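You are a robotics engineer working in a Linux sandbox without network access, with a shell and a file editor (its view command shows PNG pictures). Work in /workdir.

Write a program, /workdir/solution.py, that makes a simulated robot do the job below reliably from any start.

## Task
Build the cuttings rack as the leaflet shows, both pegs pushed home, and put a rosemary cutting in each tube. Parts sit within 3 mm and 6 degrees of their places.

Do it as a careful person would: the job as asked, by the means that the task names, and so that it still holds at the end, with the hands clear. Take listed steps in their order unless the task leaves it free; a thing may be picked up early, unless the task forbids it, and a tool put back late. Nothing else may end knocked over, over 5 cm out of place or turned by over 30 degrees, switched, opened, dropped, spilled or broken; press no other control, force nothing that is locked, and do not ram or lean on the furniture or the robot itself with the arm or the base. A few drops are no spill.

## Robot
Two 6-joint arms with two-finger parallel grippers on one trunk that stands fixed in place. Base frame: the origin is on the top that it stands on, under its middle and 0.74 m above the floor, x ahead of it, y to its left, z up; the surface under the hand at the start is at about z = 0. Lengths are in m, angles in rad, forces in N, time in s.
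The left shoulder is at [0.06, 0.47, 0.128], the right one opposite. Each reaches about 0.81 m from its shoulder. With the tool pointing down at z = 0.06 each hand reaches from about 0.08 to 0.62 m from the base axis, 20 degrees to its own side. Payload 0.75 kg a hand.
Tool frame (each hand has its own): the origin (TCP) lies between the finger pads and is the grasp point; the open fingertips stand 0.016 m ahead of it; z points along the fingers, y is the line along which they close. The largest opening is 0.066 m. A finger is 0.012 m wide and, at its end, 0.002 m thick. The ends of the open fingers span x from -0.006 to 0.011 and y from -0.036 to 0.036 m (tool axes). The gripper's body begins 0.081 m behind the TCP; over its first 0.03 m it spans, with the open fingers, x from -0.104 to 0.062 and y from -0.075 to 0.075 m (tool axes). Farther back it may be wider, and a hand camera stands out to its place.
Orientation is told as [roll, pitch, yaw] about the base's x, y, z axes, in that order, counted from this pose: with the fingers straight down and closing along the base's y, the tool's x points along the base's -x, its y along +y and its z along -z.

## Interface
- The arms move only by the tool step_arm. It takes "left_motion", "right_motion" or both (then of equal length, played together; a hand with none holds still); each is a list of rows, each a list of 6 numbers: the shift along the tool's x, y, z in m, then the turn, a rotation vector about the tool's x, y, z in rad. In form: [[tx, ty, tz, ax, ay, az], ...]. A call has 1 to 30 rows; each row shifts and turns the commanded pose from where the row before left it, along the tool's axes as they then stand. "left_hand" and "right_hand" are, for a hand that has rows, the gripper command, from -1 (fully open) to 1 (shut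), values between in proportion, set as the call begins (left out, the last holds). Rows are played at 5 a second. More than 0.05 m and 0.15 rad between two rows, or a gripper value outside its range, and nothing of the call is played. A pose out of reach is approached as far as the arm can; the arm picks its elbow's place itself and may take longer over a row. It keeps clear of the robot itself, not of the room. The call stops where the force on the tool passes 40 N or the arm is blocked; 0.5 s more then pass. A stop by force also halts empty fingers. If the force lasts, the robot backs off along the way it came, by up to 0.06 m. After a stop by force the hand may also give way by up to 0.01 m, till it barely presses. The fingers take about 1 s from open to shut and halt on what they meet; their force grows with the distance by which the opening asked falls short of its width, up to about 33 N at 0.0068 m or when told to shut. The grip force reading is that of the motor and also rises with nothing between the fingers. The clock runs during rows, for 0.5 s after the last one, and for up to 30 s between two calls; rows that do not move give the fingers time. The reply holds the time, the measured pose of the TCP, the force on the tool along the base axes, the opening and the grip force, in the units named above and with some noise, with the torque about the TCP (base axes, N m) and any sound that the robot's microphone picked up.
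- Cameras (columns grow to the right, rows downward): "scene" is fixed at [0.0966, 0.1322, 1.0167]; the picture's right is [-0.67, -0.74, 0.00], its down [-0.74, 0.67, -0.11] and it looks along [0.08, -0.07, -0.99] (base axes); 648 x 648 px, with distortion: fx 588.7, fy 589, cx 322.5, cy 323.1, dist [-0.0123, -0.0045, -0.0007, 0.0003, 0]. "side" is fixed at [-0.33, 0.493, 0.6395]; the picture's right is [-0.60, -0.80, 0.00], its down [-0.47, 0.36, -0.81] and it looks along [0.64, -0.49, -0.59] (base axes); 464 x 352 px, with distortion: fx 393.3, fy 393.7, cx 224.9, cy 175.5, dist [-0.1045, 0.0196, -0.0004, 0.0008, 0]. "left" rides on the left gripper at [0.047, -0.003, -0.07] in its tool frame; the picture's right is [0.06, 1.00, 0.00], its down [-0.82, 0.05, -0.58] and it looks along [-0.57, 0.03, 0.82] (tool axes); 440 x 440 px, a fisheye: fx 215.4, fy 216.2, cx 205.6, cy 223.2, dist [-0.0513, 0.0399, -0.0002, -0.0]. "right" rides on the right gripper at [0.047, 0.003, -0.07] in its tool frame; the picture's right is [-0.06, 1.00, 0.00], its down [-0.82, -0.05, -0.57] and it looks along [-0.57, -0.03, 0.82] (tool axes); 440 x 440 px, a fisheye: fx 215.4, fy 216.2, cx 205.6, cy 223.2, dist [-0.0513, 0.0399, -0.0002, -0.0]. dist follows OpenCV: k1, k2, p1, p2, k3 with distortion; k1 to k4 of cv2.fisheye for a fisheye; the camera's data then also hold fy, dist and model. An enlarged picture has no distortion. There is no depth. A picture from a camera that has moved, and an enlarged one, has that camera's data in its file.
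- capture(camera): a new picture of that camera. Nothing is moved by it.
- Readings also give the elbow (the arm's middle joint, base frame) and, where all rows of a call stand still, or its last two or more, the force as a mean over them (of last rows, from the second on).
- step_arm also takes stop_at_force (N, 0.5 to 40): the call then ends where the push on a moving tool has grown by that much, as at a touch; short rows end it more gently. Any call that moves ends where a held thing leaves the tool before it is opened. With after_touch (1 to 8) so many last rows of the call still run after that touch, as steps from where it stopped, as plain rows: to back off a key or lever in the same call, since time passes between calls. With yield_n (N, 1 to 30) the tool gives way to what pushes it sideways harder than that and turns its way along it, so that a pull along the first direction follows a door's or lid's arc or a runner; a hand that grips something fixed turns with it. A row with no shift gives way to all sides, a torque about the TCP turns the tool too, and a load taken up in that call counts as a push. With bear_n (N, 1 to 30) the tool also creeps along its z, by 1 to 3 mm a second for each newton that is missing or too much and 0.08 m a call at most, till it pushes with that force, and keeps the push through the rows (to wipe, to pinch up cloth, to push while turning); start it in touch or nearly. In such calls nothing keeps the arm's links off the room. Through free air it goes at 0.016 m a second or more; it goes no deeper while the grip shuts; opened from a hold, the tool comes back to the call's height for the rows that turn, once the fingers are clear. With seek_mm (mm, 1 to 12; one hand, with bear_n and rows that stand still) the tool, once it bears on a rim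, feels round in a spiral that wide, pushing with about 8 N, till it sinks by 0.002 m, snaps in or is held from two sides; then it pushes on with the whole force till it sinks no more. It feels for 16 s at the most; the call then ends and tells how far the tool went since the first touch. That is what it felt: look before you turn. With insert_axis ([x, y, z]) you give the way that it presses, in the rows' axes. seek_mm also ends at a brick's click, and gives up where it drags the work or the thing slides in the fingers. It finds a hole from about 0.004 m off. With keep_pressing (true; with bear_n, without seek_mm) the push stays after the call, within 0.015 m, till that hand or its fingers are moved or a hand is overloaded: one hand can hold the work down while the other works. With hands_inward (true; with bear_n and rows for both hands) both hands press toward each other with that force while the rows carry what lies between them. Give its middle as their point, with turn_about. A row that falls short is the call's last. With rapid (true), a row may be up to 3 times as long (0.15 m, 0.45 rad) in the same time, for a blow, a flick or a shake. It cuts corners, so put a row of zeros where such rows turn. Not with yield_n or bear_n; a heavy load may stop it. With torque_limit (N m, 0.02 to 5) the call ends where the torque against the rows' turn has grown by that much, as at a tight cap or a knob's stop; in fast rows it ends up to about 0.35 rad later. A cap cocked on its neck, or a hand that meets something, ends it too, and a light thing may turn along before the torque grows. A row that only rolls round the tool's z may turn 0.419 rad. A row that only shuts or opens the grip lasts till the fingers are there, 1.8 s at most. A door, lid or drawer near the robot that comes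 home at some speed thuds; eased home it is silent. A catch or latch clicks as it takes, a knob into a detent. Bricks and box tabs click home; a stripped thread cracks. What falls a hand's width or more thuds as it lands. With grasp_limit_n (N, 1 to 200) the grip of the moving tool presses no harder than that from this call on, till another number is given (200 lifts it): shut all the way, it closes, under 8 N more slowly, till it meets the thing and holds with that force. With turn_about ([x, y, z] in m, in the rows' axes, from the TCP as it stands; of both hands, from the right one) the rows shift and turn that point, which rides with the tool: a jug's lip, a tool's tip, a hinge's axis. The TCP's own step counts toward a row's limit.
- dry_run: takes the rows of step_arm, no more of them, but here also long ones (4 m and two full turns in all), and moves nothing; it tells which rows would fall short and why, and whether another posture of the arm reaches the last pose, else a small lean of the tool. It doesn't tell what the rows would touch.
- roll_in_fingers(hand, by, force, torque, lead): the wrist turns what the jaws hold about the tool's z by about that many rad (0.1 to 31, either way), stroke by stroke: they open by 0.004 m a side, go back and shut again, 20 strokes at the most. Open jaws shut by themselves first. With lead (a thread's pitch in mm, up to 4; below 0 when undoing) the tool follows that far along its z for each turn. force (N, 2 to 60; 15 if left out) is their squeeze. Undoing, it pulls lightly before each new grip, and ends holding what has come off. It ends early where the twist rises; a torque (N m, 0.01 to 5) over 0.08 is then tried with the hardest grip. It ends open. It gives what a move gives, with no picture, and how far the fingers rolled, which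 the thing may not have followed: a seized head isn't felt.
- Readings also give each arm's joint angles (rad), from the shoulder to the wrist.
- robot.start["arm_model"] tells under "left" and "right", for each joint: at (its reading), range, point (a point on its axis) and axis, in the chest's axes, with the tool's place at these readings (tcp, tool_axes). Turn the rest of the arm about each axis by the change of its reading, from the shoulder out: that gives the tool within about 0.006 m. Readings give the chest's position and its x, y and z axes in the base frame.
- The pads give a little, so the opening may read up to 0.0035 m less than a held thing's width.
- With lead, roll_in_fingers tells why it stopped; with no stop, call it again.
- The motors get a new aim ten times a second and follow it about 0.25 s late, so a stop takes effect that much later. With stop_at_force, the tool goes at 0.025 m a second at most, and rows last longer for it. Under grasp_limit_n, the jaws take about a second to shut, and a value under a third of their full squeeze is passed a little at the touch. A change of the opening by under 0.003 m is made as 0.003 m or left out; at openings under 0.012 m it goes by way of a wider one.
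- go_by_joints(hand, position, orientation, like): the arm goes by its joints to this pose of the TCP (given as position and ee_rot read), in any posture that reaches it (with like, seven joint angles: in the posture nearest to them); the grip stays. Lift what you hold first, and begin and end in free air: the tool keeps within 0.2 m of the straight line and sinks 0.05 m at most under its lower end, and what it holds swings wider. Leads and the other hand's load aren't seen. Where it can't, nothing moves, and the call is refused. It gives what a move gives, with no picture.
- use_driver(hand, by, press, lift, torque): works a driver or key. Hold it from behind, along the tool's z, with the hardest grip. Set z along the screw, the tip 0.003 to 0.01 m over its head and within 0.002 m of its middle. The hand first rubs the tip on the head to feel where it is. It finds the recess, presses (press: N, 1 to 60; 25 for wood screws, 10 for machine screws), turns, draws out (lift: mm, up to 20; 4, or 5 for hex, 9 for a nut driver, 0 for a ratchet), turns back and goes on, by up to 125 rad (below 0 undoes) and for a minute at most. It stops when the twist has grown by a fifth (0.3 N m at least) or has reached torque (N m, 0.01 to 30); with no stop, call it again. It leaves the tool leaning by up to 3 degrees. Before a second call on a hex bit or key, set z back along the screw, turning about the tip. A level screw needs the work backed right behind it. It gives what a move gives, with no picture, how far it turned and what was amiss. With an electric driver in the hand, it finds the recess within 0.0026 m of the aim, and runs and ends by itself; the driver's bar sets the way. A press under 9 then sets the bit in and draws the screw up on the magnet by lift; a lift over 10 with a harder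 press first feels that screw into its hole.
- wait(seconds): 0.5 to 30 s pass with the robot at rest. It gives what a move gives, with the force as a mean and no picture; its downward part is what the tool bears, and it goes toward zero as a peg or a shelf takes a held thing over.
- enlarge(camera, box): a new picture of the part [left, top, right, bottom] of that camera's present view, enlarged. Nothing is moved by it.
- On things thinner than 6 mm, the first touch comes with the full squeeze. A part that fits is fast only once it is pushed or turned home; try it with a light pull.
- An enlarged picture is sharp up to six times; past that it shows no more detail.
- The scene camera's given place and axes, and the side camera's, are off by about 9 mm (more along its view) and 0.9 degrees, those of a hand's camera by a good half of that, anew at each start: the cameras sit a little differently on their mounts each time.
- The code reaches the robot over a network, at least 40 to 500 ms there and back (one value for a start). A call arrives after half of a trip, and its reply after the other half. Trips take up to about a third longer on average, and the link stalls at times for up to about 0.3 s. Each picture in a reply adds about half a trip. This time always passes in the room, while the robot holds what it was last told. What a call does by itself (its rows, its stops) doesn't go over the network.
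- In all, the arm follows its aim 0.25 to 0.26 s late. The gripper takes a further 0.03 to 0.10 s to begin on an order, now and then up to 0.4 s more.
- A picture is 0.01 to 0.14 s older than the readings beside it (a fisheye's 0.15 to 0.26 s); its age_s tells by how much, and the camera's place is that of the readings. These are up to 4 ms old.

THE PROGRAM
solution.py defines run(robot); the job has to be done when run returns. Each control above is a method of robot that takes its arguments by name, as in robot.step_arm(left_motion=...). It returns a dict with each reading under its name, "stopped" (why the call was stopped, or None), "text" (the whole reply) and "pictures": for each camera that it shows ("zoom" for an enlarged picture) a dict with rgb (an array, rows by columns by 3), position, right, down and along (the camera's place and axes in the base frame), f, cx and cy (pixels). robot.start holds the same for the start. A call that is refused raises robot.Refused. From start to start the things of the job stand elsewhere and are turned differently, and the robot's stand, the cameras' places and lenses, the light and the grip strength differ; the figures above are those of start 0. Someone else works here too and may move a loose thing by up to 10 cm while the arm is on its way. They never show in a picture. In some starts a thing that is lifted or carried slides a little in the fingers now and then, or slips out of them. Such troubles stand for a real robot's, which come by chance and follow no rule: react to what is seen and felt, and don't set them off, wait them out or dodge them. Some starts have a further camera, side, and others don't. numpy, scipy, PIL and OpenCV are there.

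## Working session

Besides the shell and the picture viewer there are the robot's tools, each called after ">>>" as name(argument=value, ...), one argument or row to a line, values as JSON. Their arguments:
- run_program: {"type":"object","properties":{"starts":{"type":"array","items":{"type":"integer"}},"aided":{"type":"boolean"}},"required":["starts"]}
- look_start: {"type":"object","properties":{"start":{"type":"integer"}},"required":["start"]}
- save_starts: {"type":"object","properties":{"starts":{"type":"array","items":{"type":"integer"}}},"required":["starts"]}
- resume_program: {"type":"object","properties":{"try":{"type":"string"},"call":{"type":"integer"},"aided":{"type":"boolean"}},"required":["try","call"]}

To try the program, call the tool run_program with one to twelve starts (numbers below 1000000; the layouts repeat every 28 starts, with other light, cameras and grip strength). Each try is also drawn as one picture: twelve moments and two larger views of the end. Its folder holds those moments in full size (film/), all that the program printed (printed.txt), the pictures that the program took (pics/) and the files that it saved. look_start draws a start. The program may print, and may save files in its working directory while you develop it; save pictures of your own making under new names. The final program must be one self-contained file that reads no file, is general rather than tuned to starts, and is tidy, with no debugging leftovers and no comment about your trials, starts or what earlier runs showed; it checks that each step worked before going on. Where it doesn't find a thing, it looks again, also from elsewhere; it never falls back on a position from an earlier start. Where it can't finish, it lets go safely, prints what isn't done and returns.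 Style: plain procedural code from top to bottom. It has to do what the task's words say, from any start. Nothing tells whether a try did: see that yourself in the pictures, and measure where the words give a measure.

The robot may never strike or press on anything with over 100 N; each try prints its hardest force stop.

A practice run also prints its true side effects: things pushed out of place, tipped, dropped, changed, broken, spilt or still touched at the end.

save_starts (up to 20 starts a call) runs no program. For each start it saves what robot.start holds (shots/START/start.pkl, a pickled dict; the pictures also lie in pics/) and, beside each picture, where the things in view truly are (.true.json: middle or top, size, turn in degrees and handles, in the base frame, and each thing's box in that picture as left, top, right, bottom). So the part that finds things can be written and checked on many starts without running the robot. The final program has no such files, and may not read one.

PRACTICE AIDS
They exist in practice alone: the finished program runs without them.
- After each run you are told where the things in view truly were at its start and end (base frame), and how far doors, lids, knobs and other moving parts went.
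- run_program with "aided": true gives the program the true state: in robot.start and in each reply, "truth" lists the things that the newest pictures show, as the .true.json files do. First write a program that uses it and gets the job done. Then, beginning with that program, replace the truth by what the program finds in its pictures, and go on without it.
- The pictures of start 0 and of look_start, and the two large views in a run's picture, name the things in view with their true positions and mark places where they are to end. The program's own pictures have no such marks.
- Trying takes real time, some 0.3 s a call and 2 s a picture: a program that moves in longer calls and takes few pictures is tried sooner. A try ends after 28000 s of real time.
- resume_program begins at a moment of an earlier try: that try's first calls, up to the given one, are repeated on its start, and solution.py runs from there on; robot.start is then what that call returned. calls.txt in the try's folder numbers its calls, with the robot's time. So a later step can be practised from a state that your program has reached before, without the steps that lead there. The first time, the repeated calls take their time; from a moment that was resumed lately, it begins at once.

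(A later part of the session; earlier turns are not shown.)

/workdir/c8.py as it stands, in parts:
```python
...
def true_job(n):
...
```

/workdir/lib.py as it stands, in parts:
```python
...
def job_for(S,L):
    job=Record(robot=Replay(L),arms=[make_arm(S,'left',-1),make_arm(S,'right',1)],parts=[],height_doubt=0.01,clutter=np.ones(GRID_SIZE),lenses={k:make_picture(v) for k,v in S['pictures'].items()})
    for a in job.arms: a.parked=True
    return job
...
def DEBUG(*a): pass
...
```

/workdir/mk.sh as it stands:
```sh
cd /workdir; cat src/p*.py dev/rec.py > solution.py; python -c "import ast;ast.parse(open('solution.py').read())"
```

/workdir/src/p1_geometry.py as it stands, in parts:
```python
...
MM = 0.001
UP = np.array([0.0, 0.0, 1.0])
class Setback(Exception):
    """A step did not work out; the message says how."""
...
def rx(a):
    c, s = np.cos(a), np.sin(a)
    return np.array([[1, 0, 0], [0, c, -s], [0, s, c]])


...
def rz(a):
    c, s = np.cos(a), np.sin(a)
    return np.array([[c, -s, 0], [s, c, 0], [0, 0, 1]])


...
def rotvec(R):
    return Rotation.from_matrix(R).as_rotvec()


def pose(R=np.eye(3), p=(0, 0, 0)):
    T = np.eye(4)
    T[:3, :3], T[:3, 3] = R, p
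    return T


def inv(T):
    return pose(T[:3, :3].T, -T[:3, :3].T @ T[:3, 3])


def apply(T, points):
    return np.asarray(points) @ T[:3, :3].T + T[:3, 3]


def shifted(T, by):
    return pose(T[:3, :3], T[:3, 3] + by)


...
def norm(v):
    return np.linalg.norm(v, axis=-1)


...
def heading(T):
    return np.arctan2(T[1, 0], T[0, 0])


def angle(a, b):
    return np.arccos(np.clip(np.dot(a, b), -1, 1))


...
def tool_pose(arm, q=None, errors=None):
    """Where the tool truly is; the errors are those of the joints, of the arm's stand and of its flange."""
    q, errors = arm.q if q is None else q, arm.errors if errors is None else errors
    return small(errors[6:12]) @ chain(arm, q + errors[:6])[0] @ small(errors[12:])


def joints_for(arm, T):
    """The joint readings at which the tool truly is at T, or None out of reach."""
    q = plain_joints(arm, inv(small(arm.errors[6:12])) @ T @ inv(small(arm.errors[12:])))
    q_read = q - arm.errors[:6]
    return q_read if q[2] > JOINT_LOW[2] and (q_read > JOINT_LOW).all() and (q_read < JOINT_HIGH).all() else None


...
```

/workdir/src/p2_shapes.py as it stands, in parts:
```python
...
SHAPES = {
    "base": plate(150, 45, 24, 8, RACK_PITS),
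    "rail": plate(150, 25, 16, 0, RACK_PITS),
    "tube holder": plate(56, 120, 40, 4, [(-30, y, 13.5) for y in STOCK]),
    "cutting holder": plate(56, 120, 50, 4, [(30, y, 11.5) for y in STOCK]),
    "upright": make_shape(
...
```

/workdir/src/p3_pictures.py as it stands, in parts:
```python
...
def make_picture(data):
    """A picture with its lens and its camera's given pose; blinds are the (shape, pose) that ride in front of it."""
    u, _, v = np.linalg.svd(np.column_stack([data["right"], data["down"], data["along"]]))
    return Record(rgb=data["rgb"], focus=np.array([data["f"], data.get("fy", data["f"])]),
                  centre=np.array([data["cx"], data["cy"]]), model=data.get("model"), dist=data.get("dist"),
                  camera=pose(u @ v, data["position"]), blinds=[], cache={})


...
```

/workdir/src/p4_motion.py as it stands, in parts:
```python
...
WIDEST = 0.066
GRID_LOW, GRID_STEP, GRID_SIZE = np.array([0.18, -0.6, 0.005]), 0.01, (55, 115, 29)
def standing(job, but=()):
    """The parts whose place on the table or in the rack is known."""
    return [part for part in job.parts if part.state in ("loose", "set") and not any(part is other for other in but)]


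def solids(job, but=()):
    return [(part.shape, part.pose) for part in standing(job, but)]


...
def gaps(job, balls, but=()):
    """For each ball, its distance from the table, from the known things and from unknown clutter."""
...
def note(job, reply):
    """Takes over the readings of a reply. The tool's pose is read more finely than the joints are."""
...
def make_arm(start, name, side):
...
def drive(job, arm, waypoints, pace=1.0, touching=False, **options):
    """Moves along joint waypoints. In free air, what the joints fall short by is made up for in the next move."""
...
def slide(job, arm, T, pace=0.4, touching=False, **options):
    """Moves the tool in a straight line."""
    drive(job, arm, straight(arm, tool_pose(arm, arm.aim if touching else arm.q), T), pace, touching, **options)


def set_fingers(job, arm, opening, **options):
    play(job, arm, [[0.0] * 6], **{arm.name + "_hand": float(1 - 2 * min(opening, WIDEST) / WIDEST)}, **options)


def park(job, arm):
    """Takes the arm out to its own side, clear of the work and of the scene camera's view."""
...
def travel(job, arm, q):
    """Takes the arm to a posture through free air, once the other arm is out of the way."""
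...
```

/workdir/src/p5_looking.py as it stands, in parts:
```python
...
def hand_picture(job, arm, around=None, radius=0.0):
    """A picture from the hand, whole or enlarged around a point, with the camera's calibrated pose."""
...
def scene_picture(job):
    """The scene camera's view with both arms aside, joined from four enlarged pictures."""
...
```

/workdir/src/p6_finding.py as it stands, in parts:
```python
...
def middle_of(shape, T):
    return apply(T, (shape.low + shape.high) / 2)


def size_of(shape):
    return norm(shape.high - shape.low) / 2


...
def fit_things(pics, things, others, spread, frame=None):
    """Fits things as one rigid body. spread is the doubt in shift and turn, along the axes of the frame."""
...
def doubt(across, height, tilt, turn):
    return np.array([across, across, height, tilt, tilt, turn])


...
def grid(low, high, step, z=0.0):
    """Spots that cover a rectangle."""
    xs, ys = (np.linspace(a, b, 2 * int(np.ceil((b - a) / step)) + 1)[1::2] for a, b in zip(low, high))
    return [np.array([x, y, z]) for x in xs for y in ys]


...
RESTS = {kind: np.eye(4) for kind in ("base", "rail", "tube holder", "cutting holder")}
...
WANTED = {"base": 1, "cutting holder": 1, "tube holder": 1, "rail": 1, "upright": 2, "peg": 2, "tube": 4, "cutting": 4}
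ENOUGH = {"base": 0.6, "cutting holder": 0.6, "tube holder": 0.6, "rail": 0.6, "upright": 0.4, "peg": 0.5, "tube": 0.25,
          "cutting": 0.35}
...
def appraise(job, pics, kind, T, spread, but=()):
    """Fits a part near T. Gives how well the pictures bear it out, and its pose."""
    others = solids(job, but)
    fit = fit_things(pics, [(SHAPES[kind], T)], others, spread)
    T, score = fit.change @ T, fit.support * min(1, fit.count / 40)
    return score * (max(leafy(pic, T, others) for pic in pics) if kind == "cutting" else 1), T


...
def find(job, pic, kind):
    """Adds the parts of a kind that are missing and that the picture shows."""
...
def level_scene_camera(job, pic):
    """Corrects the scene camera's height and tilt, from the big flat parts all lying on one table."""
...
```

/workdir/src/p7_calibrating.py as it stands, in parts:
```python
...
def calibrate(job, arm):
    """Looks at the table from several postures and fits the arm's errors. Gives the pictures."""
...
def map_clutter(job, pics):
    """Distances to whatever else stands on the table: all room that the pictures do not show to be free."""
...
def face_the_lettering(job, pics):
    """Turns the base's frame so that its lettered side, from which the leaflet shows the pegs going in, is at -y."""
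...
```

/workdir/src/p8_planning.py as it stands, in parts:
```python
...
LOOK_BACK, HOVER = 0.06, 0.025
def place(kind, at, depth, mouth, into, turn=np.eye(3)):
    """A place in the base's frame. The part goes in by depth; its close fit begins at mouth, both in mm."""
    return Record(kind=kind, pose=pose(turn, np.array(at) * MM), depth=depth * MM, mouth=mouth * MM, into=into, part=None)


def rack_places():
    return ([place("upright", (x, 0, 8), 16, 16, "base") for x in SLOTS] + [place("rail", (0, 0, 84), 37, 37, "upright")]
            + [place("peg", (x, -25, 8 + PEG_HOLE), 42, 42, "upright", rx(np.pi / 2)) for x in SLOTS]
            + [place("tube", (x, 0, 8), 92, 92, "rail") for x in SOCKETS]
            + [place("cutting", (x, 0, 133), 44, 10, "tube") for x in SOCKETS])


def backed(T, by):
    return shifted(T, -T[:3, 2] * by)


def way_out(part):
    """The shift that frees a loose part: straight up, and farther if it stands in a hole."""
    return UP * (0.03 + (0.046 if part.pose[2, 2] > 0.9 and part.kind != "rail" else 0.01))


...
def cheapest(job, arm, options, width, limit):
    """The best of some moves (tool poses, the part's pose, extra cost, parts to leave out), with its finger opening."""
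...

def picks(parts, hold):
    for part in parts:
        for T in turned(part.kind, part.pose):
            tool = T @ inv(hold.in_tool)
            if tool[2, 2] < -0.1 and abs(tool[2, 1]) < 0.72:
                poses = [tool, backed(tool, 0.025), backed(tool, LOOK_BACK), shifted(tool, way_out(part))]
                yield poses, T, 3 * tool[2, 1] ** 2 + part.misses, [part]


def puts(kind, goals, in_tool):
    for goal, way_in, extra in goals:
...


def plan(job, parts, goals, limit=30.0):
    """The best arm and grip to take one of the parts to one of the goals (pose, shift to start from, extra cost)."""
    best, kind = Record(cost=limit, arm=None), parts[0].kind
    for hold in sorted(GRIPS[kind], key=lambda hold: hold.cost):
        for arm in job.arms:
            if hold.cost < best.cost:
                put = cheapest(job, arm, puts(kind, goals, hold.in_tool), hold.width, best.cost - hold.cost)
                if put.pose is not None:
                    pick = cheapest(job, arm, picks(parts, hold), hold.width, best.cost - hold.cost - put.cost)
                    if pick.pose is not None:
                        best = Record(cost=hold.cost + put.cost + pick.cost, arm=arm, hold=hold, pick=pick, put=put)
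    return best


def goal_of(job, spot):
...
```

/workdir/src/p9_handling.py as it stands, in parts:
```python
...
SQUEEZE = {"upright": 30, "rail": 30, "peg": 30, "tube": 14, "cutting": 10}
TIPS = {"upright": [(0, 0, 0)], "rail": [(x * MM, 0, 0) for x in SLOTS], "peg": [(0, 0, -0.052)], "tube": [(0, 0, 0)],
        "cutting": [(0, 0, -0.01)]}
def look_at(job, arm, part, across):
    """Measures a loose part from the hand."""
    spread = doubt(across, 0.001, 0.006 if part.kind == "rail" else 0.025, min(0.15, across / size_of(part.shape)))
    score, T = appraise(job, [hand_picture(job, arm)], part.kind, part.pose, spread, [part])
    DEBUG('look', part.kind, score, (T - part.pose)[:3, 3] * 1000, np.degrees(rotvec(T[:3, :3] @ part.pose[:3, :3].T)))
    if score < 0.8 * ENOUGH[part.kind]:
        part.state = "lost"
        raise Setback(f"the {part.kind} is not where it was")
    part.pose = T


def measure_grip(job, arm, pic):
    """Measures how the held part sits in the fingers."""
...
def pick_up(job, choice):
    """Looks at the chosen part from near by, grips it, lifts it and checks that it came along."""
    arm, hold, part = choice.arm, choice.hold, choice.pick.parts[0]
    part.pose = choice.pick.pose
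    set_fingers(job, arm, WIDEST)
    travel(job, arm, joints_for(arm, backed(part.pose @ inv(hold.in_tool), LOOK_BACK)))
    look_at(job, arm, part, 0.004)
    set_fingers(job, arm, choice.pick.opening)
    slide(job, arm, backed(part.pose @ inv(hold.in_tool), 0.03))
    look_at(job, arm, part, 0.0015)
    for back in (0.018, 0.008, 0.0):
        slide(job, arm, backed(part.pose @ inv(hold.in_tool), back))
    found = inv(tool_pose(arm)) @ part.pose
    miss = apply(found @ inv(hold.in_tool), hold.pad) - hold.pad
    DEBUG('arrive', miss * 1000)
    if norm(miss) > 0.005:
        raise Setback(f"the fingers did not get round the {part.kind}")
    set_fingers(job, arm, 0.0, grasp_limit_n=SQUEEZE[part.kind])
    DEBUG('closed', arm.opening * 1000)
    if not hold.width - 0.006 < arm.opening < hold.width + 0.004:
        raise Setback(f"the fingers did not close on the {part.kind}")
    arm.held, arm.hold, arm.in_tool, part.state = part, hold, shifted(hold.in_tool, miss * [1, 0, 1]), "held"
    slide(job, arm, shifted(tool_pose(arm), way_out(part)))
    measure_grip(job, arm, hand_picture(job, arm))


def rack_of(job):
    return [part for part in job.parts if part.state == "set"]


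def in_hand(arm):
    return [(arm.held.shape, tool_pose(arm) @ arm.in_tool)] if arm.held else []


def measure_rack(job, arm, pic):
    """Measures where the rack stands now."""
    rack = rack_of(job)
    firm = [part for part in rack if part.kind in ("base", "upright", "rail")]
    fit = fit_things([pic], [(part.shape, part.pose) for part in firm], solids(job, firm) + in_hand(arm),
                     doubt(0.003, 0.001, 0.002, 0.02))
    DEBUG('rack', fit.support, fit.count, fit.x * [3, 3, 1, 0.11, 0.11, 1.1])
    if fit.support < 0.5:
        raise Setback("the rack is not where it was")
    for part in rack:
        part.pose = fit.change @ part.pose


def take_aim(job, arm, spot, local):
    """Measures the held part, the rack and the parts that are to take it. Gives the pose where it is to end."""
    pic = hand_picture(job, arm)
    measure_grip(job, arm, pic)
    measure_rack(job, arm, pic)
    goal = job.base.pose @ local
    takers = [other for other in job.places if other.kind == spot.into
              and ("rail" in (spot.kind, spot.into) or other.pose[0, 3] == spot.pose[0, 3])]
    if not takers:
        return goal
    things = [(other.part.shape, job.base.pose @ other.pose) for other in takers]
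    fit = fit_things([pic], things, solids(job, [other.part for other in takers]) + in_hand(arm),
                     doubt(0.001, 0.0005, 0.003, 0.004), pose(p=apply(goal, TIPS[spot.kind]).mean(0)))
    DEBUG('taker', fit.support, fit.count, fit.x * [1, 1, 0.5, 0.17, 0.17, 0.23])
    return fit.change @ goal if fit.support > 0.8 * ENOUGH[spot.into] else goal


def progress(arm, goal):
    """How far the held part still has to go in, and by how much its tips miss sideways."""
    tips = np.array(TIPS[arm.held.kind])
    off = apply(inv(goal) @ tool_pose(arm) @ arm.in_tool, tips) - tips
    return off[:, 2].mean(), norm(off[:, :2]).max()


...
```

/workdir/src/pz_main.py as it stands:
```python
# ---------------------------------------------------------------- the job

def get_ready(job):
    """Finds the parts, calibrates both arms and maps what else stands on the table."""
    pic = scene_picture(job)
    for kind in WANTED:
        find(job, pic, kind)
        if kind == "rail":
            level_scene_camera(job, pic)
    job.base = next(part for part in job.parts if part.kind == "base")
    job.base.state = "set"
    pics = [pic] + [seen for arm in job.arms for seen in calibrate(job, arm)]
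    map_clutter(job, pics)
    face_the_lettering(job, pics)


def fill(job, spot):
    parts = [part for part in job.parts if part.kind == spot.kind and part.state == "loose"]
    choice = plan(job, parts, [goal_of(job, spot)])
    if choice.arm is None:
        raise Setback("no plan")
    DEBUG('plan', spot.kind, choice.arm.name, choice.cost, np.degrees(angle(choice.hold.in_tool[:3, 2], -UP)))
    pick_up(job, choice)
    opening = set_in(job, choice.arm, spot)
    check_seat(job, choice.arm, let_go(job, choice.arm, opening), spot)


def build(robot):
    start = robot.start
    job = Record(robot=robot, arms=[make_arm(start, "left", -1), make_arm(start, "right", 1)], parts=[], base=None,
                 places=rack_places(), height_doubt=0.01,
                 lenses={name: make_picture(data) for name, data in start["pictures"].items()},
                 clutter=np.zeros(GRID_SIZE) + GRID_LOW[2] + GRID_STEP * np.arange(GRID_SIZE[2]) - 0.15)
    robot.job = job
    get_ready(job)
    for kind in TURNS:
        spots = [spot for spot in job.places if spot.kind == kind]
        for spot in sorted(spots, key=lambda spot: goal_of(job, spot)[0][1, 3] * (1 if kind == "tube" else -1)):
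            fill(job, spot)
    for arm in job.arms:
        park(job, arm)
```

View /workdir/start0/pics/000_scene.png

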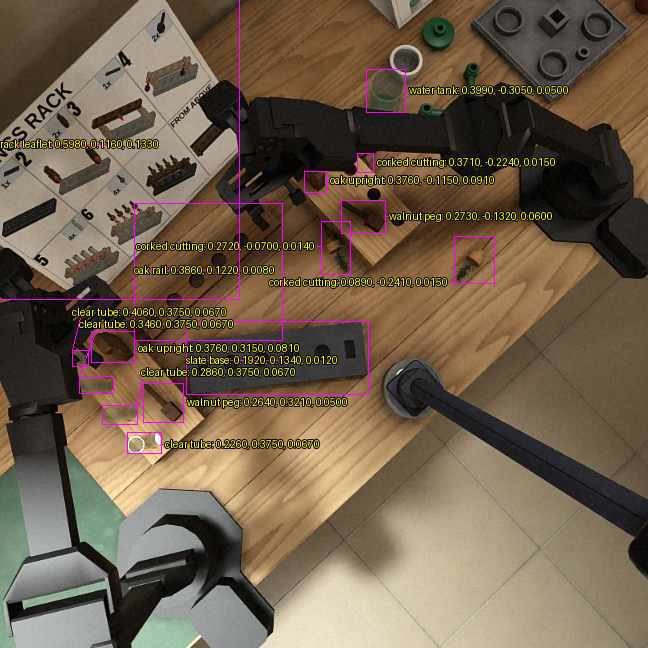

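```bash
cd /workdir; cat runs/013_start2/debug.txt | head -150; ls runs/013_start2; cat runs/015_start2/debug.txt
```

```text
8 t12 base 0.81 [252.77 143.8    9.74]
8 t12 cutting holder 0.84 [ 307.95 -132.54    6.31]
8 t12 tube holder 0.68 [306.43 358.33  10.59]
8 t12 rail 0.83 [392.2  101.43   8.82]
8 t12 upright 0.79 [369.08 318.47  23.92]
8 t12 upright 0.73 [ 370.77 -111.89   34.03]
8 t12 peg 0.80 [242.3  324.98  49.91]
8 t12 peg 0.73 [ 279.24 -125.61   59.88]
8 t12 tube 0.63 [218.92 378.16   4.04]
8 t12 tube 0.57 [398.83 378.51   4.02]
8 t12 tube 0.55 [338.7  378.45   4.04]
8 t12 tube 0.51 [278.78 378.37   4.02]
8 t12 cutting 0.00 [ 222.76 -169.82   50.  ]
8 t12 cutting 0.00 [ 281.15 -168.79   49.95]
8 t12 cutting 0.00 [ 339.3  -167.72   49.89]
8 t12 cutting 0.00 [ 398.59 -167.54   49.84]
8 t12 cutting 0.79 [ 140.1  -198.4    14.47]
8 t12 cutting 0.68 [ 254.74 -295.96   14.51]
8 t12 cutting 0.68 [  58.42 -242.03   14.46]
8 t12 cutting 0.65 [ 480.95 -209.05   14.37]
26 t94 learn 0.73 1303 [ 0.1   0.65 -0.34  0.05 -0.17  0.82]
26 t94 learn 0.61 1164 [ 0.33  0.    0.52 -0.48 -0.12  0.49]
26 t94 learn 0.68 1341 [-0.51 -0.29  0.23 -0.68  0.23  0.1 ]
26 t94 learn 0.69 1093 [-0.15 -0.22  0.24  0.47 -0.55  0.08]
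26 t94 learn 0.66 1456 [ 0.07  0.28  0.09 -0.56  0.6  -0.01]
26 t94 learn 0.65 1378 [-0.23  0.61  0.46 -0.22 -0.4  -0.06]
26 t94 learn 0.70 1355 [ 0.34  0.27 -0.23 -0.78  0.29 -0.41]
26 t94 learn 0.66 1112 [ 0.36 -0.2  -0.2   0.57  1.12  0.52]
26 t94 learn 0.73 1303 [-0.   -0.   -0.01  0.   -0.02  0.01]
26 t94 learn 0.61 1163 [-0.01 -0.06  0.02 -0.2  -0.09  0.24]
26 t94 learn 0.68 1341 [-0.01 -0.11  0.18 -0.03  0.24 -0.28]
26 t94 learn 0.69 1039 [-0.28 -0.13  0.15  0.23 -0.49  0.11]
26 t94 learn 0.66 1456 [ 0.07  0.22  0.04 -0.53  0.73 -0.09]
26 t94 learn 0.65 1378 [-0.16  0.56  0.09 -0.23 -0.32 -0.03]
26 t94 learn 0.71 1355 [ 0.19  0.18 -0.06 -0.62  0.45 -0.38]
26 t94 learn 0.66 1112 [ 0.37 -0.19 -0.2   0.67  1.18  0.5 ]
45 t158 learn 0.63 930 [ 0.45 -0.19 -0.21 -0.51  1.46  0.54]
45 t158 learn 0.62 1172 [-0.07  0.48  0.26 -0.26 -0.36 -0.29]
45 t158 learn 0.58 1396 [-0.08  0.21  0.56  0.9  -1.32 -0.19]
45 t158 learn 0.56 1223 [-0.65 -0.19  0.24 -0.55 -0.75  0.26]
45 t158 learn 0.60 1262 [ 0.1   0.52 -0.58 -0.58 -0.28 -0.34]
45 t158 learn 0.64 986 [ 1.01 -0.01 -0.38  0.72  0.99  0.33]
45 t158 learn 0.54 1203 [ 0.12 -0.41 -0.13  0.46  0.24  0.18]
45 t158 learn 0.58 1197 [ 0.83  0.69  0.24 -0.14  1.74 -0.1 ]
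45 t158 learn 0.63 930 [-0.06 -0.03  0.01 -0.07  0.11 -0.02]
45 t158 learn 0.61 1172 [ 0.05 -0.07  0.23  0.31 -0.14 -0.16]
45 t158 learn 0.58 1396 [ 0.54 -0.02  0.09  0.65 -0.34 -0.14]
45 t158 learn 0.56 1222 [-0.29  0.    0.4   0.06 -0.6  -0.01]
45 t158 learn 0.60 1263 [ 0.2   0.4  -0.71 -0.3  -0.32 -0.33]
45 t158 learn 0.63 985 [ 1.02  0.08 -0.52  0.96  1.07  0.38]
45 t158 learn 0.54 1205 [ 0.14 -0.44 -0.15  0.54  0.24  0.27]
45 t158 learn 0.58 1197 [ 0.91  0.76  0.23 -0.26  1.96 -0.09]
45 t158 letters {-1: [], 1: [np.float32(1.439863), np.float32(2.3307726), np.float32(1.953837), np.float32(1.4928219)]}
45 t158 plan upright left 0.05 0.00
50 t180 look upright 0.62 [0.15 0.72 0.04] [ 0.34  0.2  -0.26]
53 t184 look upright 0.66 [ 0.07  0.27 -0.28] [-0.02 -0.01 -0.22]
56 t191 arrive [-1.37  0.21 -0.15]
57 t193 closed 15.10
59 t196 grip upright 0.74 156 [-0.18  0.18 -0.19  0.4  -0.3  -0.01]
61 t199 grip upright 0.74 153 [ 0.44  0.05 -0.49 -0.23 -0.35  0.03]
61 t199 rack 0.76 365 [-0.15  0.36  0.16  0.   -0.01  0.14]
62 t202 bring 28.00 [28.79  1.08] [-0.16  0.15  2.5 ]
63 t202 grip upright 0.72 153 [ 0.01 -0.01 -0.03 -0.01 -0.03 -0.1 ]
63 t202 rack 0.74 333 [-0.13  0.35  0.15 -0.   -0.01 -0.08]
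64 t205 bring 23.00 [22.39  0.34] [ 0.35 -1.25  2.2 ]
65 t207 bring 19.00 [19.68  0.41] [0.43 1.44 1.8 ]
66 t209 bring 13.68 [13.77  0.4 ] [0.74 0.72 2.4 ]
67 t211 bring 10.00 [10.37  0.29] [-0.3  0.4  1.8]
68 t213 bring -1.00 [0.07 0.64] [0.06 0.2  8.9 ]
73 t221 rack 0.77 396 [ 0.01 -0.19 -0.41  0.01  0.   -0.  ]
73 t221 seat 0.68 [-0.32  0.24  0.4 ] [-0.09  0.01 -0.12]
73 t221 plan upright right 0.15 15.00
77 t233 look upright 0.65 [ 0.06 -0.27 -0.2 ] [-0.06  0.42  0.35]
80 t237 look upright 0.63 [-0.14 -0.35 -0.09] [-0.36  0.19 -0.24]
83 t244 arrive [ 0.74  0.24 -0.61]
84 t245 closed 14.90
86 t248 grip upright 0.74 180 [-0.87 -0.13 -2.81 -0.64 -0.36  0.39]
88 t252 grip upright 0.74 179 [ 0.28  0.1  -0.66 -0.05 -0.01 -0.1 ]
88 t252 rack 0.63 333 [ 0.   -0.92  0.3   0.01 -0.01  0.17]
89 t255 bring 28.00 [28.25  1.58] [-2.75  0.94  2.3 ]
90 t255 grip upright 0.73 179 [ 0.1   0.01 -0.31  0.01 -0.02 -0.08]
90 t255 rack 0.66 296 [ 0.23  0.02  0.35  0.01 -0.01 -0.03]
91 t257 bring 23.00 [21.15  1.17] [ 2.66 -2.59 -0.1 ]
92 t259 bring 19.00 [19.13  0.48] [-8.88  6.56  1.39]
93 t261 bring 13.13 [14.15  0.6 ] [ 0.63 -1.03  2.5 ]
94 t263 bring 10.00 [13.94  1.09] [-2.44  1.27  3.3 ]
95 t265 bring 7.50 [11.68  1.3 ] [ 2.64 -1.64 -1.8 ]
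96 t267 bring 5.00 [11.58  1.4 ] [-1.01  1.14  1.  ]
97 t269 bring -1.00 [1.36 1.61] [-0.21 -0.35  2.3 ]
98 t271 bring -3.50 [0.95 1.39] [-0.38  1.16 -0.7 ]
99 t273 bring -6.00 [0.85 1.26] [-3.22  2.13  0.4 ]
100 t275 bring -8.50 [0.55 1.63] [-3.5   1.91 10.1 ]
105 t282 rack 0.60 369 [-0.43  0.14 -0.27  0.01 -0.    0.23]
105 t282 seat 0.74 [-0.08 -0.4   1.49] [-0.07 -0.07 -0.03]
105 t282 plan rail left 0.04 0.00
109 t298 look rail 0.69 [-0.2  -0.25  0.14] [-0.14 -0.   -0.09]
112 t302 look rail 0.71 [ 0.36 -0.23  0.14] [-0.06  0.    0.02]
115 t308 arrive [ 0.1  -0.17 -1.37]
116 t310 closed 49.30
118 t313 grip rail 0.71 281 [ 0.04  0.13 -1.33 -0.15 -0.03  0.07]
120 t317 grip rail 0.76 281 [ 0.01 -0.01  0.01  0.12  0.02  0.01]
120 t317 rack 0.53 156 [ 0.38  0.88 -0.12 -0.    0.   -0.36]
120 t317 taker 0.66 82 [-0.07  0.39 -0.1   0.01  0.   -0.08]
121 t320 bring 49.00 [54.18  0.9 ] [ 6.8   1.09 -0.4 ]
122 t320 grip rail 0.75 281 [ 0.02 -0.03 -0.07  0.01  0.03  0.03]
122 t320 rack 0.56 139 [-0.35 -0.84 -0.01 -0.   -0.   -0.01]
122 t320 taker 0.67 69 [-0.08  0.18  0.14  0.01  0.   -0.07]
123 t323 bring 44.00 [48.82  1.03] [0.01 0.73 1.6 ]
124 t325 bring 40.00 [41.62  0.98] [ 0.77 -0.23  1.3 ]
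125 t327 bring 35.62 [36.52  0.94] [-0.09  0.76  1.3 ]
126 t329 bring 31.00 [30.42  0.19] [-0.48  0.14  0.4 ]
127 t331 bring 15.42 [16.71  0.78] [-0.51  0.06  8.6 ]
128 t333 bring 1.71 [15.69  4.35] [ 0.41  0.41 23.3 ]
130 t336 bring 49.00 [47.83  1.24] [ 0.33 -0.31 -5.4 ]
131 t336 grip rail 0.75 272 [ 0.18  0.06 -1.4   0.26  1.67  0.04]
131 t336 rack 0.62 147 [ 0.4   0.8   0.09 -0.    0.   -0.04]
131 t336 taker 0.69 73 [ 0.08 -0.2  -0.01 -0.03 -0.01 -0.06]
132 t339 bring 44.00 [43.46  0.47] [ 6.99  2.09 -0.1 ]
133 t341 bring 40.00 [40.57  2.13] [2.31 0.04 1.7 ]
134 t343 bring 49.00 [48.77  1.69] [ 1.63  0.55 -5.2 ]
135 t345 bring 44.00 [46.26  1.05] [ 1.55 -0.05  0.8 ]
136 t347 bring 40.00 [39.16  0.48] [-0.39  0.43  0.5 ]
137 t349 bring 33.16 [33.36  0.8 ] [-0.26  0.18  0.9 ]
138 t350 bring 30.66 [31.76  0.51] [-0.55 -0.77  1.7 ]
139 t353 bring 16.76 [17.94  1.5 ] [0.18 0.26 1.4 ]
140 t355 bring 2.94 [16.52  4.9 ] [ 0.65 -0.59 23.4 ]
142 t358 bring 49.00 [49.56  1.19] [-0.75 -0.41 -4.1 ]
143 t358 grip rail 0.75 267 [ 0.15 -0.02 -0.6   0.14  1.7   0.05]
143 t358 rack 0.60 131 [-0.03 -0.41  0.14 -0.   -0.   -0.01]
143 t358 taker 0.70 60 [-0.    0.19 -0.01  0.01 -0.01 -0.07]
144 t361 bring 44.00 [42.2   0.36] [ 6.46  1.72 -1.5 ]
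145 t363 bring 40.00 [40.92  1.67] [4.51 1.47 0.5 ]
146 t365 bring 49.00 [48.72  0.64] [ 0.46 -0.56 -4.9 ]
147 t367 bring 44.00 [45.21  0.55] [ 0.92 -0.07  0.8 ]
148 t368 bring 40.00 [40.61  0.71] [1.04 0.   1.5 ]
149 t370 bring 34.61 [34.51  0.38] [ 1.49 -0.24  0.9 ]
150 t372 bring 31.00 [31.21  0.62] [0.34 0.11 1.7 ]
151 t375 bring 16.21 [16.6  0.6] [0.63 0.02 2.1 ]
152 t377 bring 1.60 [1.69 0.49] [ 0.38 -0.11  1.6 ]
153 t379 bring -1.00 [-0.01  0.45] [ 0.08 -0.75  8.2 ]
158 t386 rack 0.64 272 [ 0.49  0.33 -0.49  0.    0.02  0.11]
158 t386 seat 0.76 [ 0.42 -0.02  0.08] [-0.04 -0.07 -0.05]
158 t386 plan peg left 1.63 90.00
161 t395 look peg 0.73 [ 0.04 -0.26  0.1 ] [-0.05  0.33 -0.15]
164 t400 look peg 0.72 [-0.2  -0.15 -0.23] [ 0.3  -0.02 -0.05]
167 t406 arrive [0.55 0.14 0.44]
168 t408 closed 18.90
170 t410 grip peg 0.82 159 [-0.74  0.19  1.01 -0.   -0.09  0.2 ]
172 t416 grip peg 0.82 159 [-0.06 -0.01  0.11 -0.04 -0.85  0.03]
172 t416 rack 0.64 198 [ 0.06 -0.38  0.66  0.01  0.01  0.12]
calls.txt
debug.txt
film
film.png
job.pkl
log.pkl
pics
printed.txt
solution.py
175 t0 grip peg 0.81 159 [ 1.04 -0.11 -1.87  0.    0.93  0.07]
175 t0 rack 0.66 233 [-0.47 -0.56 -0.28  0.01 -0.   -0.17]
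175 t0 taker 0.67 54 [ 0.33  0.37  0.04 -0.   -0.   -0.01]
176 t0 grip peg 0.81 159 [ 0.    0.02 -0.05  0.03 -0.03 -0.07]
176 t0 rack 0.66 223 [-0.01 -0.1  -0.22  0.01 -0.   -0.03]
176 t0 taker 0.68 53 [ 0.32  0.37  0.04 -0.01  0.01 -0.01]
177 t424 bring 54.00 [54.75  1.51] [-1.9   0.53  1.  ]
178 t426 bring 49.00 [48.74  1.19] [ 1.2  -3.46 -0.31]
179 t428 bring 45.00 [43.98  0.82] [ 1.7  -1.05  0.73]
180 t429 bring 41.00 [41.63  0.11] [0.1  2.35 0.18]
180 t429     [-0.11 -0.16 41.63] 
182 t432 bring 37.00 [38.59  0.77] [ 3.21 -1.67  1.05]
182 t432     [-0.54 -0.72 38.59] 
183 t434 bring 33.00 [33.75  1.45] [ 4.3  -2.11 -0.02]
183 t434     [-1.09 -0.71 33.75] 
185 t437 bring 29.00 [29.44  0.69] [ 2.37 -3.46  1.35]
185 t437     [-0.07 -0.61 29.44] 
186 t439 bring 25.00 [25.75  0.71] [ 2.38 -2.9   1.18]
186 t439     [ 0.02 -0.82 25.75] 
188 t441 bring 20.00 [20.28  0.26] [-0.17 -2.11  0.42]
188 t441     [-0.41  0.14 20.28] 
189 t443 bring 15.00 [16.64  0.52] [ 1.7  -3.65  1.63]
189 t443     [-0.64  0.05 16.64] 
191 t446 bring 10.00 [11.23  0.77] [ 1.43 -4.17  2.01]
191 t446     [-0.88 -0.48 11.23] 
192 t448 bring 5.00 [6.06 0.74] [ 0.96 -3.91  2.53]
192 t448     [-0.6  -0.75  6.06] 
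194 t450 bring 2.00 [2.95 0.6 ] [ 2.02 -2.69  1.9 ]
194 t450     [-0.59 -0.57  2.95] 
195 t452 bring 0.00 [1.62 0.84] [ 3.63 -2.95  3.71]
195 t452     [-0.84 -0.87  1.62] 
197 t455 bring -2.00 [0.32 1.23] [ 3.52 -1.87  3.62]
197 t455     [-1.18 -1.12  0.32] 
198 t457 bring -4.00 [-1.5   0.69] [-0.96 -2.05  2.37]
198 t457     [-0.9  -0.75 -1.5 ] 
200 t460 bring -6.00 [-1.96  0.2 ] [-0.82 -2.77  4.76]
200 t460     [-0.37 -0.48 -1.96] 
201 t462 bring -8.00 [-2.5   0.77] [-4.36 -4.25  7.45]
201 t462     [-0.43  0.1  -2.51] 
207 t470 rack 0.74 483 [ 0.21  0.42 -0.08 -0.02 -0.02  0.08]
207 t470 seat 0.74 [-0.15 -0.61  0.17] [0.21 0.03 0.09]
```

```bash
cd /workdir; cp -r src src_bak1; python - <<'E'
import re
p=open('src/p8_planning.py').read()
p=p.replace('''def way_out(part):
    """The shift that frees a loose part: straight up, and farther if it stands in a hole."""
    return UP * (0.03 + (0.046 if part.pose[2, 2] > 0.9 and part.kind != "rail" else 0.01))
''','''def way_out(job, part):
    """The shift that frees a loose part: back out of its place if it sticks in one, else straight up."""
    for spot in job.places:
        off = inv(job.base.pose @ spot.pose) @ part.pose
        if spot.kind == part.kind and norm(off[:2, 3]) < 0.008 and off[2, 3] < spot.depth and off[2, 2] > 0.9:
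            return goal_of(job, spot)[1] * (1 - off[2, 3] / (spot.depth + HOVER))
    return UP * (0.076 if part.pose[2, 2] > 0.9 and part.kind != "rail" else 0.04)
''')
p=p.replace('''def picks(parts, hold):
    for part in parts:
        for T''','''def picks(job, parts, hold):
    for part in parts:
        out = way_out(job, part)
        for T''').replace("shifted(tool, way_out(part))]","shifted(tool, out)]").replace("picks(parts, hold), hold.width","picks(job, parts, hold), hold.width")
p+='''def resting_poses(job, kind):
    """Poses in which a part can lie on the two emptiest spots of the table."""
    spots, size = np.array(grid((0.2, -0.12), (0.48, 0.36), 0.02, 0.02)), size_of(SHAPES[kind])
    room = np.minimum(*gaps(job, np.insert(spots, 3, 0.1, 1))[1:]) - 0.1 * norm(spots[:, :2] - (0.33, 0.05))
    first = spots[room.argmax()]
    second = spots[(room - (norm(spots - first) < 0.06)).argmax()]
    poses = [pose(rz(turn), spot * [1, 1, 0]) @ RESTS[kind] for spot in (first, second) for turn in np.arange(12) * np.pi / 6]
    return [T for T in poses if np.min(gaps(job, np.insert(apply(T, SHAPES[kind].corners), 3, 0, 1))[1:]) > 0.01]


def plan_relay(job, parts, spot, limit):
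    """The best way to lay one of the parts down elsewhere, so that it can be set in from there."""
    goals = []
    for T in resting_poses(job, spot.kind):
        onward = plan(job, [Record(kind=spot.kind, pose=T, misses=0)], [goal_of(job, spot)], min(limit, 4))
        if onward.arm:
            goals.append((shifted(T, 0.001 * UP), 0.04 * UP, onward.cost))
    return plan(job, parts, goals, limit)


'''
open('src/p8_planning.py','w').write(p)

h=open('src/p9_handling.py').read()
a=h.index('def rack_of(job)')
h=h[:a].replace("way_out(part)","out").replace('''    part.pose = choice.pick.pose
''','''    part.pose, out = choice.pick.pose, way_out(job, part)
''').replace('''TIPS = {''','''STAGES = {"upright": (13, 9, 4), "rail": (34, 30, 24, 19, 16, 13, 6), "peg": (41, 37, 33, 29, 25, 20, 15, 10, 5, 0),
          "tube": (89, 85, 74, 55, 35, 20, 15, 11, 5), "cutting": (7, 3)}
TIPS = {''').replace('''        raise Setback(f"the {part.kind} is not where it was")
    part.pose = T
''','''        raise Setback(f"the {part.kind} is not where it was")
    moved, part.pose = norm((T - part.pose)[:3, 3]), T
    if moved > 0.01:
        raise Setback(f"the {part.kind} has moved")
''')
h+='''def in_hand(arm):
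    return [(arm.held.shape, tool_pose(arm) @ arm.in_tool)] if arm.held else []


def move_rack(job, T):
    """Notes a new pose of the base, and of the parts that are set in it."""
    job.base.pose = T
    for spot in job.places:
        if spot.part:
            spot.part.pose = T @ spot.pose


def measure_rack(job, arm, pic):
    """Measures where the rack stands now."""
    move_rack(job, pose(rz(heading(job.base.pose)), job.base.pose[:3, 3] * [1, 1, 0]))
    firm = [job.base] + [spot.part for spot in job.places[:3] if spot.part]
    fit = fit_things([pic], [(part.shape, part.pose) for part in firm], solids(job, firm) + in_hand(arm),
                     doubt(0.003, 0.0015, 0.002, 0.02))
    DEBUG('rack', fit.support, fit.count, fit.x * [3, 3, 1.5, 0.11, 0.11, 1.1])
    if fit.support < 0.42:
        raise Setback("the rack is not where it was")
    move_rack(job, fit.change @ job.base.pose)


def take_aim(job, arm, spot, local):
    """Measures the held part, the rack and the parts that are to take it. Gives the pose where it is to end."""
    pic = hand_picture(job, arm)
    measure_grip(job, arm, pic)
    measure_rack(job, arm, pic)
    goal = job.base.pose @ local
    takers = [other.part for other in job.places if other.kind == spot.into
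              and ("rail" in (spot.kind, spot.into) or other.pose[0, 3] == spot.pose[0, 3])]
    if not takers:
        return goal
    fit = fit_things([pic], [(part.shape, part.pose) for part in takers], solids(job, takers) + in_hand(arm),
                     doubt(0.001, 0.0005, 0.003, 0.004), pose(p=apply(goal, TIPS[spot.kind]).mean(0)))
    DEBUG('taker', fit.support, fit.count, fit.x * [1, 1, 0.5, 0.17, 0.17, 0.23])
    return fit.change @ goal if fit.support > 0.8 * ENOUGH[spot.into] else goal


def progress(arm, goal):
    """How far the held part still has to go in, and by how much its tips miss sideways."""
    tips = np.array(TIPS[arm.held.kind])
    off = apply(inv(goal) @ tool_pose(arm) @ arm.in_tool, tips) - tips
    return off[:, 2].mean(), norm(off[:, :2]).max()


def bring(job, arm, goal, height, touching=False):
    slide(job, arm, goal @ pose(p=UP * height) @ inv(arm.in_tool), 0.3 if touching else 0.4, touching)
    DEBUG('bring', height * 1000, np.array(progress(arm, goal)) * 1000, job.robot.last[arm.name + '_force'] @ goal[:3, :3])
    return progress(arm, goal)


def wiggle(job, arm, goal, height):
    """Circles the held part a little while it bears on, so that it comes free of an edge."""
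    ring = [(0.0015 * np.cos(a), 0.0015 * np.sin(a), height) for a in np.arange(7) * np.pi / 3] + [(0, 0, height)]
    waypoints = [q for p in ring if (q := joints_for(arm, goal @ pose(p=p) @ inv(arm.in_tool))) is not None]
    drive(job, arm, waypoints, 0.04, True)
    DEBUG('wiggle', height * 1000, np.array(progress(arm, goal)) * 1000, job.robot.last[arm.name + '_force'] @ goal[:3, :3])
    return progress(arm, goal)


def given_way(job, kind, goal, height):
    """Where a place is while its part goes in: the uprights lean away from a peg, as far as their play lets them."""
    pivot, lean = job.base.pose @ pose(p=(0, 0.023, 0.024)), 0.06 * np.clip((0.038 - height) / 0.011, 0, 1)
    return pivot @ pose(rx(-lean)) @ inv(pivot) @ goal if kind == "peg" else goal


def feed(job, arm, goal):
    """Feeds the held part in by short stages, which bounds the push, and presses it home. Tells whether it got there."""
    kind = arm.held.kind
    for stage in np.array(STAGES[kind]) * MM:
        target = given_way(job, kind, goal, stage)
        height = bring(job, arm, target, stage, True)[0]
        for ahead in (0.001, 0.003, 0.005):
            if height > stage + 0.0028:
                height = wiggle(job, arm, target, max(stage, height - 0.005) - ahead)[0]
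        if height > stage + 0.0028:
            return False
    for ahead in (0.003, 0.006):
        bring(job, arm, target, -ahead - 0.002 * (kind == "peg"), True)
        measure_grip(job, arm, hand_picture(job, arm))
        if progress(arm, target)[0] < (-0.001 if kind == "peg" else 0.0005):
            break
    return progress(arm, target)[0] < 0.002


def draw_out(job, arm, goal, to):
    """Takes the held part back out of its place, the way it went in."""
    height = progress(arm, goal)[0]
    for stage in [stage * MM for stage in STAGES[arm.held.kind][::-2] if stage * MM > height] + [to]:
        bring(job, arm, goal, stage, True)


def set_in(job, arm, spot):
    """Takes the held part to its place, lines it up and feeds it in. Gives the opening at which to let it go."""
    kind = spot.kind
    put = cheapest(job, arm, puts(kind, [goal_of(job, spot)], arm.in_tool), arm.hold.width, 60.0)
    if put.pose is None:
        raise Setback(f"the {kind} cannot be set in from this grip")
    local = inv(job.base.pose) @ put.pose
    travel(job, arm, joints_for(arm, put.pose @ pose(p=UP * (spot.depth + HOVER)) @ inv(arm.in_tool)))
    goal = take_aim(job, arm, spot, local)
    for _ in range(3):
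        bring(job, arm, goal, spot.mouth + 0.012)
        goal = take_aim(job, arm, spot, local)
        for _ in range(4):
            bring(job, arm, goal, spot.mouth + 0.007)
            if bring(job, arm, goal, spot.mouth + 0.003)[1] < 0.0013:
                break
            bring(job, arm, goal, spot.mouth + 0.012)
        if feed(job, arm, goal):
            return put.opening
        draw_out(job, arm, goal, spot.mouth + 0.018)
    raise Setback(f"the {kind} does not go in")


def let_go(job, arm, opening):
    """Opens the fingers without a jerk and draws the hand back."""
    part = arm.held
    part.pose, part.state, arm.held = tool_pose(arm) @ arm.in_tool, "loose", None
    drive(job, arm, [arm.q])
    set_fingers(job, arm, opening)
    slide(job, arm, backed(tool_pose(arm), LOOK_BACK))
    set_fingers(job, arm, WIDEST)
    return part


def lay_down(job, arm, goals):
    """Lays the held part down at the best of the goals and looks where it has come to rest."""
    put = cheapest(job, arm, puts(arm.held.kind, goals, arm.in_tool), arm.hold.width, 60.0)
    if put.pose is None:
        raise Setback(f"the {arm.held.kind} cannot be laid down from this grip")
    travel(job, arm, joints_for(arm, shifted(put.pose, 0.04 * UP) @ inv(arm.in_tool)))
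    measure_grip(job, arm, hand_picture(job, arm))
    for height in (0.015, 0.006, 0.0):
        slide(job, arm, shifted(put.pose, height * UP) @ inv(arm.in_tool))
    part = let_go(job, arm, put.opening)
    part.pose = put.pose
    look_at(job, arm, part, 0.004)


def check_seat(job, arm, part, spot):
    """Looks whether a part that was let go sits in its place."""
    pic = hand_picture(job, arm)
    measure_rack(job, arm, pic)
    goal = job.base.pose @ spot.pose
    score, part.pose = appraise(job, [pic], part.kind, goal, doubt(0.002, 0.002, 0.015, 0.015), [part])
    off = inv(goal) @ part.pose
    DEBUG('seat', score, off[:3, 3] * 1000, np.degrees(rotvec(off[:3, :3])))
    if score < 0.8 * ENOUGH[part.kind] or norm(off[:3, 3]) > 0.003 or angle(off[:3, 2], UP) > 0.09:
        raise Setback(f"the {part.kind} does not sit in its place")
    part.state, part.pose, spot.part = "set", goal, part


'''
open('src/p9_handling.py','w').write(h)

open('src/pz_main.py','w').write('''# ---------------------------------------------------------------- the job

def get_ready(job):
    """Finds the parts, calibrates both arms and maps what else stands on the table."""
    pic = scene_picture(job)
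    for kind in WANTED:
        find(job, pic, kind)
        if kind == "rail":
            level_scene_camera(job, pic)
    job.base = next(part for part in job.parts if part.kind == "base")
    job.base.state = "set"
    pics = [pic] + [seen for arm in job.arms for seen in calibrate(job, arm)]
    map_clutter(job, pics)
    face_the_lettering(job, pics)


def survey(job):
    """Looks over the table again: checks where the loose parts are and finds those that are missing."""
    pic = scene_picture(job)
    for part in standing(job):
        if part.state == "loose":
            score, T = appraise(job, [pic], part.kind, part.pose, doubt(0.002, 0.001, 0.003, 0.02), [part])
            DEBUG('survey', part.kind, score, (T - part.pose)[:3, 3] * 1000)
            if score < 0.8 * ENOUGH[part.kind]:
                part.state = "lost"
    for kind in WANTED:
        find(job, pic, kind)


def recover(job):
    """Gets the hands clear after a setback and takes stock."""
    note(job, job.robot.wait(seconds=1.0))
    for arm in job.arms:
        if arm.held and arm.opening < arm.hold.width - 0.006:
            arm.held.pose, arm.held.state, arm.held = tool_pose(arm) @ arm.in_tool, "lost", None
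        if not arm.parked and not arm.held:
            set_fingers(job, arm, arm.opening + 0.012 if arm.opening > 0.01 else arm.opening)
            try:
                slide(job, arm, backed(tool_pose(arm), 0.04))
            except Setback:
                pass
    survey(job)


def next_place(job):
    """The leaflet's next step. Tubes and cuttings go in from the end that is far from the arm that brings them."""
    empty = [spot for spot in job.places if spot.part is None]
    alike = [spot for spot in empty if spot.kind == empty[0].kind]
    return min(alike, key=lambda spot: goal_of(job, spot)[0][1, 3] * (1 if spot.kind == "tube" else -1), default=None)


def advance(job, spot):
    """Fills a place, or lays a part for it where it is easier to take."""
    arm = next((arm for arm in job.arms if arm.held), None)
    if arm is None:
        parts = [part for part in job.parts if part.kind == spot.kind and part.state == "loose"]
        if not parts:
            raise Setback(f"no {spot.kind} is to be seen")
        choice = plan(job, parts, [goal_of(job, spot)])
        relay = plan_relay(job, parts, spot, choice.cost - 2) if choice.cost > 3.5 else Record(arm=None)
        DEBUG('plan', spot.kind, choice.arm and choice.arm.name, choice.cost, choice.arm and np.degrees(angle(choice.hold.in_tool[:3, 2], -UP)), relay.arm and (relay.arm.name, relay.cost))
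        if relay.arm:
            pick_up(job, relay)
            return lay_down(job, relay.arm, [(relay.put.pose, 0.04 * UP, 0.0)])
        if choice.arm is None:
            raise Setback(f"no {spot.kind} can be gripped where it is")
        pick_up(job, choice)
        arm = choice.arm
    check_seat(job, arm, let_go(job, arm, set_in(job, arm, spot)), spot)


def build(robot):
    start = robot.start
    job = Record(robot=robot, arms=[make_arm(start, "left", -1), make_arm(start, "right", 1)], parts=[], base=None,
                 places=rack_places(), height_doubt=0.01,
                 lenses={name: make_picture(data) for name, data in start["pictures"].items()},
                 clutter=np.zeros(GRID_SIZE) + GRID_LOW[2] + GRID_STEP * np.arange(GRID_SIZE[2]) - 0.15)
    robot.job = job
    get_ready(job)
    work(job)


def work(job):
    setbacks = 0
    while (spot := next_place(job)) and setbacks < 5:
        try:
            advance(job, spot)
        except Setback as setback:
            DEBUG('setback', setback)
            print(setback)
            setbacks += 1
            recover(job)
    for arm in job.arms:
        park(job, arm)


''')
E
sh mk.sh; sed -i 's/job=Record(robot=Replay(L),/job=Record(robot=Replay(L),places=rack_places(),/' lib.py
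cat > c12.py <<'E'
from c8 import *
for n in map(int,sys.argv[1:]):
    job=true_job(n); t=time.time(); out=[]
    while (spot:=next_place(job)):
        kind=spot.kind; parts=[p for p in job.parts if p.kind==kind and p.state=='loose']
        if not parts: out.append('-'); spot.part=job.base; continue
        b=plan(job,parts,[goal_of(job,spot)]); t0=time.time()
        r=plan_relay(job,parts,spot,b.cost-2) if b.cost>3.5 else Record(arm=None)
        if r.arm:
            out.append(f'[{b.cost:.1f}->{r.arm.name[0].upper()}{round(np.degrees(angle(r.hold.in_tool[:3,2],-UP)))}w{r.hold.width*1000:.0f}:{r.cost:.1f} {time.time()-t0:.0f}s]'); r.pick.parts[0].pose=r.put.pose; continue
        if b.arm is None: out.append(kind[0].upper()+'!!'+str([middle_of(p.shape,p.pose)[:2].round(2).tolist() for p in parts])); p=parts[0]
        else:
            lean=round(np.degrees(angle(b.hold.in_tool[:3,2],-UP))); out.append(f'{kind[0]}{b.arm.name[0].upper()}{lean}:{b.cost:.1f}'); p=b.pick.parts[0]
        p.pose=job.base.pose@spot.pose; p.state='set'; spot.part=p
    print(n,' '.join(out),'%.0fs'%(time.time()-t),flush=True)
E
(python c12.py 2 3 4 & python c12.py 5 6 7; wait)
```

```text
2 uL0:0.1 uR15:0.1 rL0:0.0 pL90:1.7 pR90:0.5 tL0:0.0 tL0:0.0 tL0:0.0 tL0:0.0 cL45:0.3 cR75:2.2 cR75:2.4 cR75:1.7 4s
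3 uL0:0.1 uR0:0.2 rL0:0.0 pL90:1.8 pR90:0.5 tL15:0.1 tL15:0.0 tL0:0.0 tL0:0.0 cR60:1.7 [3.6->R75w29:1.1 19s] cR45:0.6 cR75:2.6 cR75:2.7 24s
4 uL0:0.0 uR15:0.2 rL0:0.0 pL90:0.9 pR90:0.5 tL15:0.0 tL0:0.0 tL0:0.0 tL0:0.0 cL60:0.6 cL90:1.2 cR60:2.2 cR90:3.1 4s
5 uL0:0.0 uR15:0.2 rR15:4.4 pL90:1.2 pR90:0.5 tL15:0.2 tL15:0.0 tL0:0.0 tL0:0.0 cR60:0.3 cR90:2.0 cR90:12.3 C!![[0.08, 0.0]] 77s
6 uL0:0.0 uR0:0.2 rL0:0.0 pL105:4.0 pR90:0.4 tL15:0.0 tL0:0.0 tL0:0.0 tL0:0.0 cL75:0.6 cR60:0.5 cR60:0.9 cR60:1.0 4s
7 uL0:0.1 uR0:0.0 rR0:0.0 pR90:0.9 pR60:1.9 tR45:0.7 tL45:0.6 tL30:0.3 tL30:0.2 cR60:0.7 cR75:1.1 cR90:1.6 cR75:1.9 5s
```

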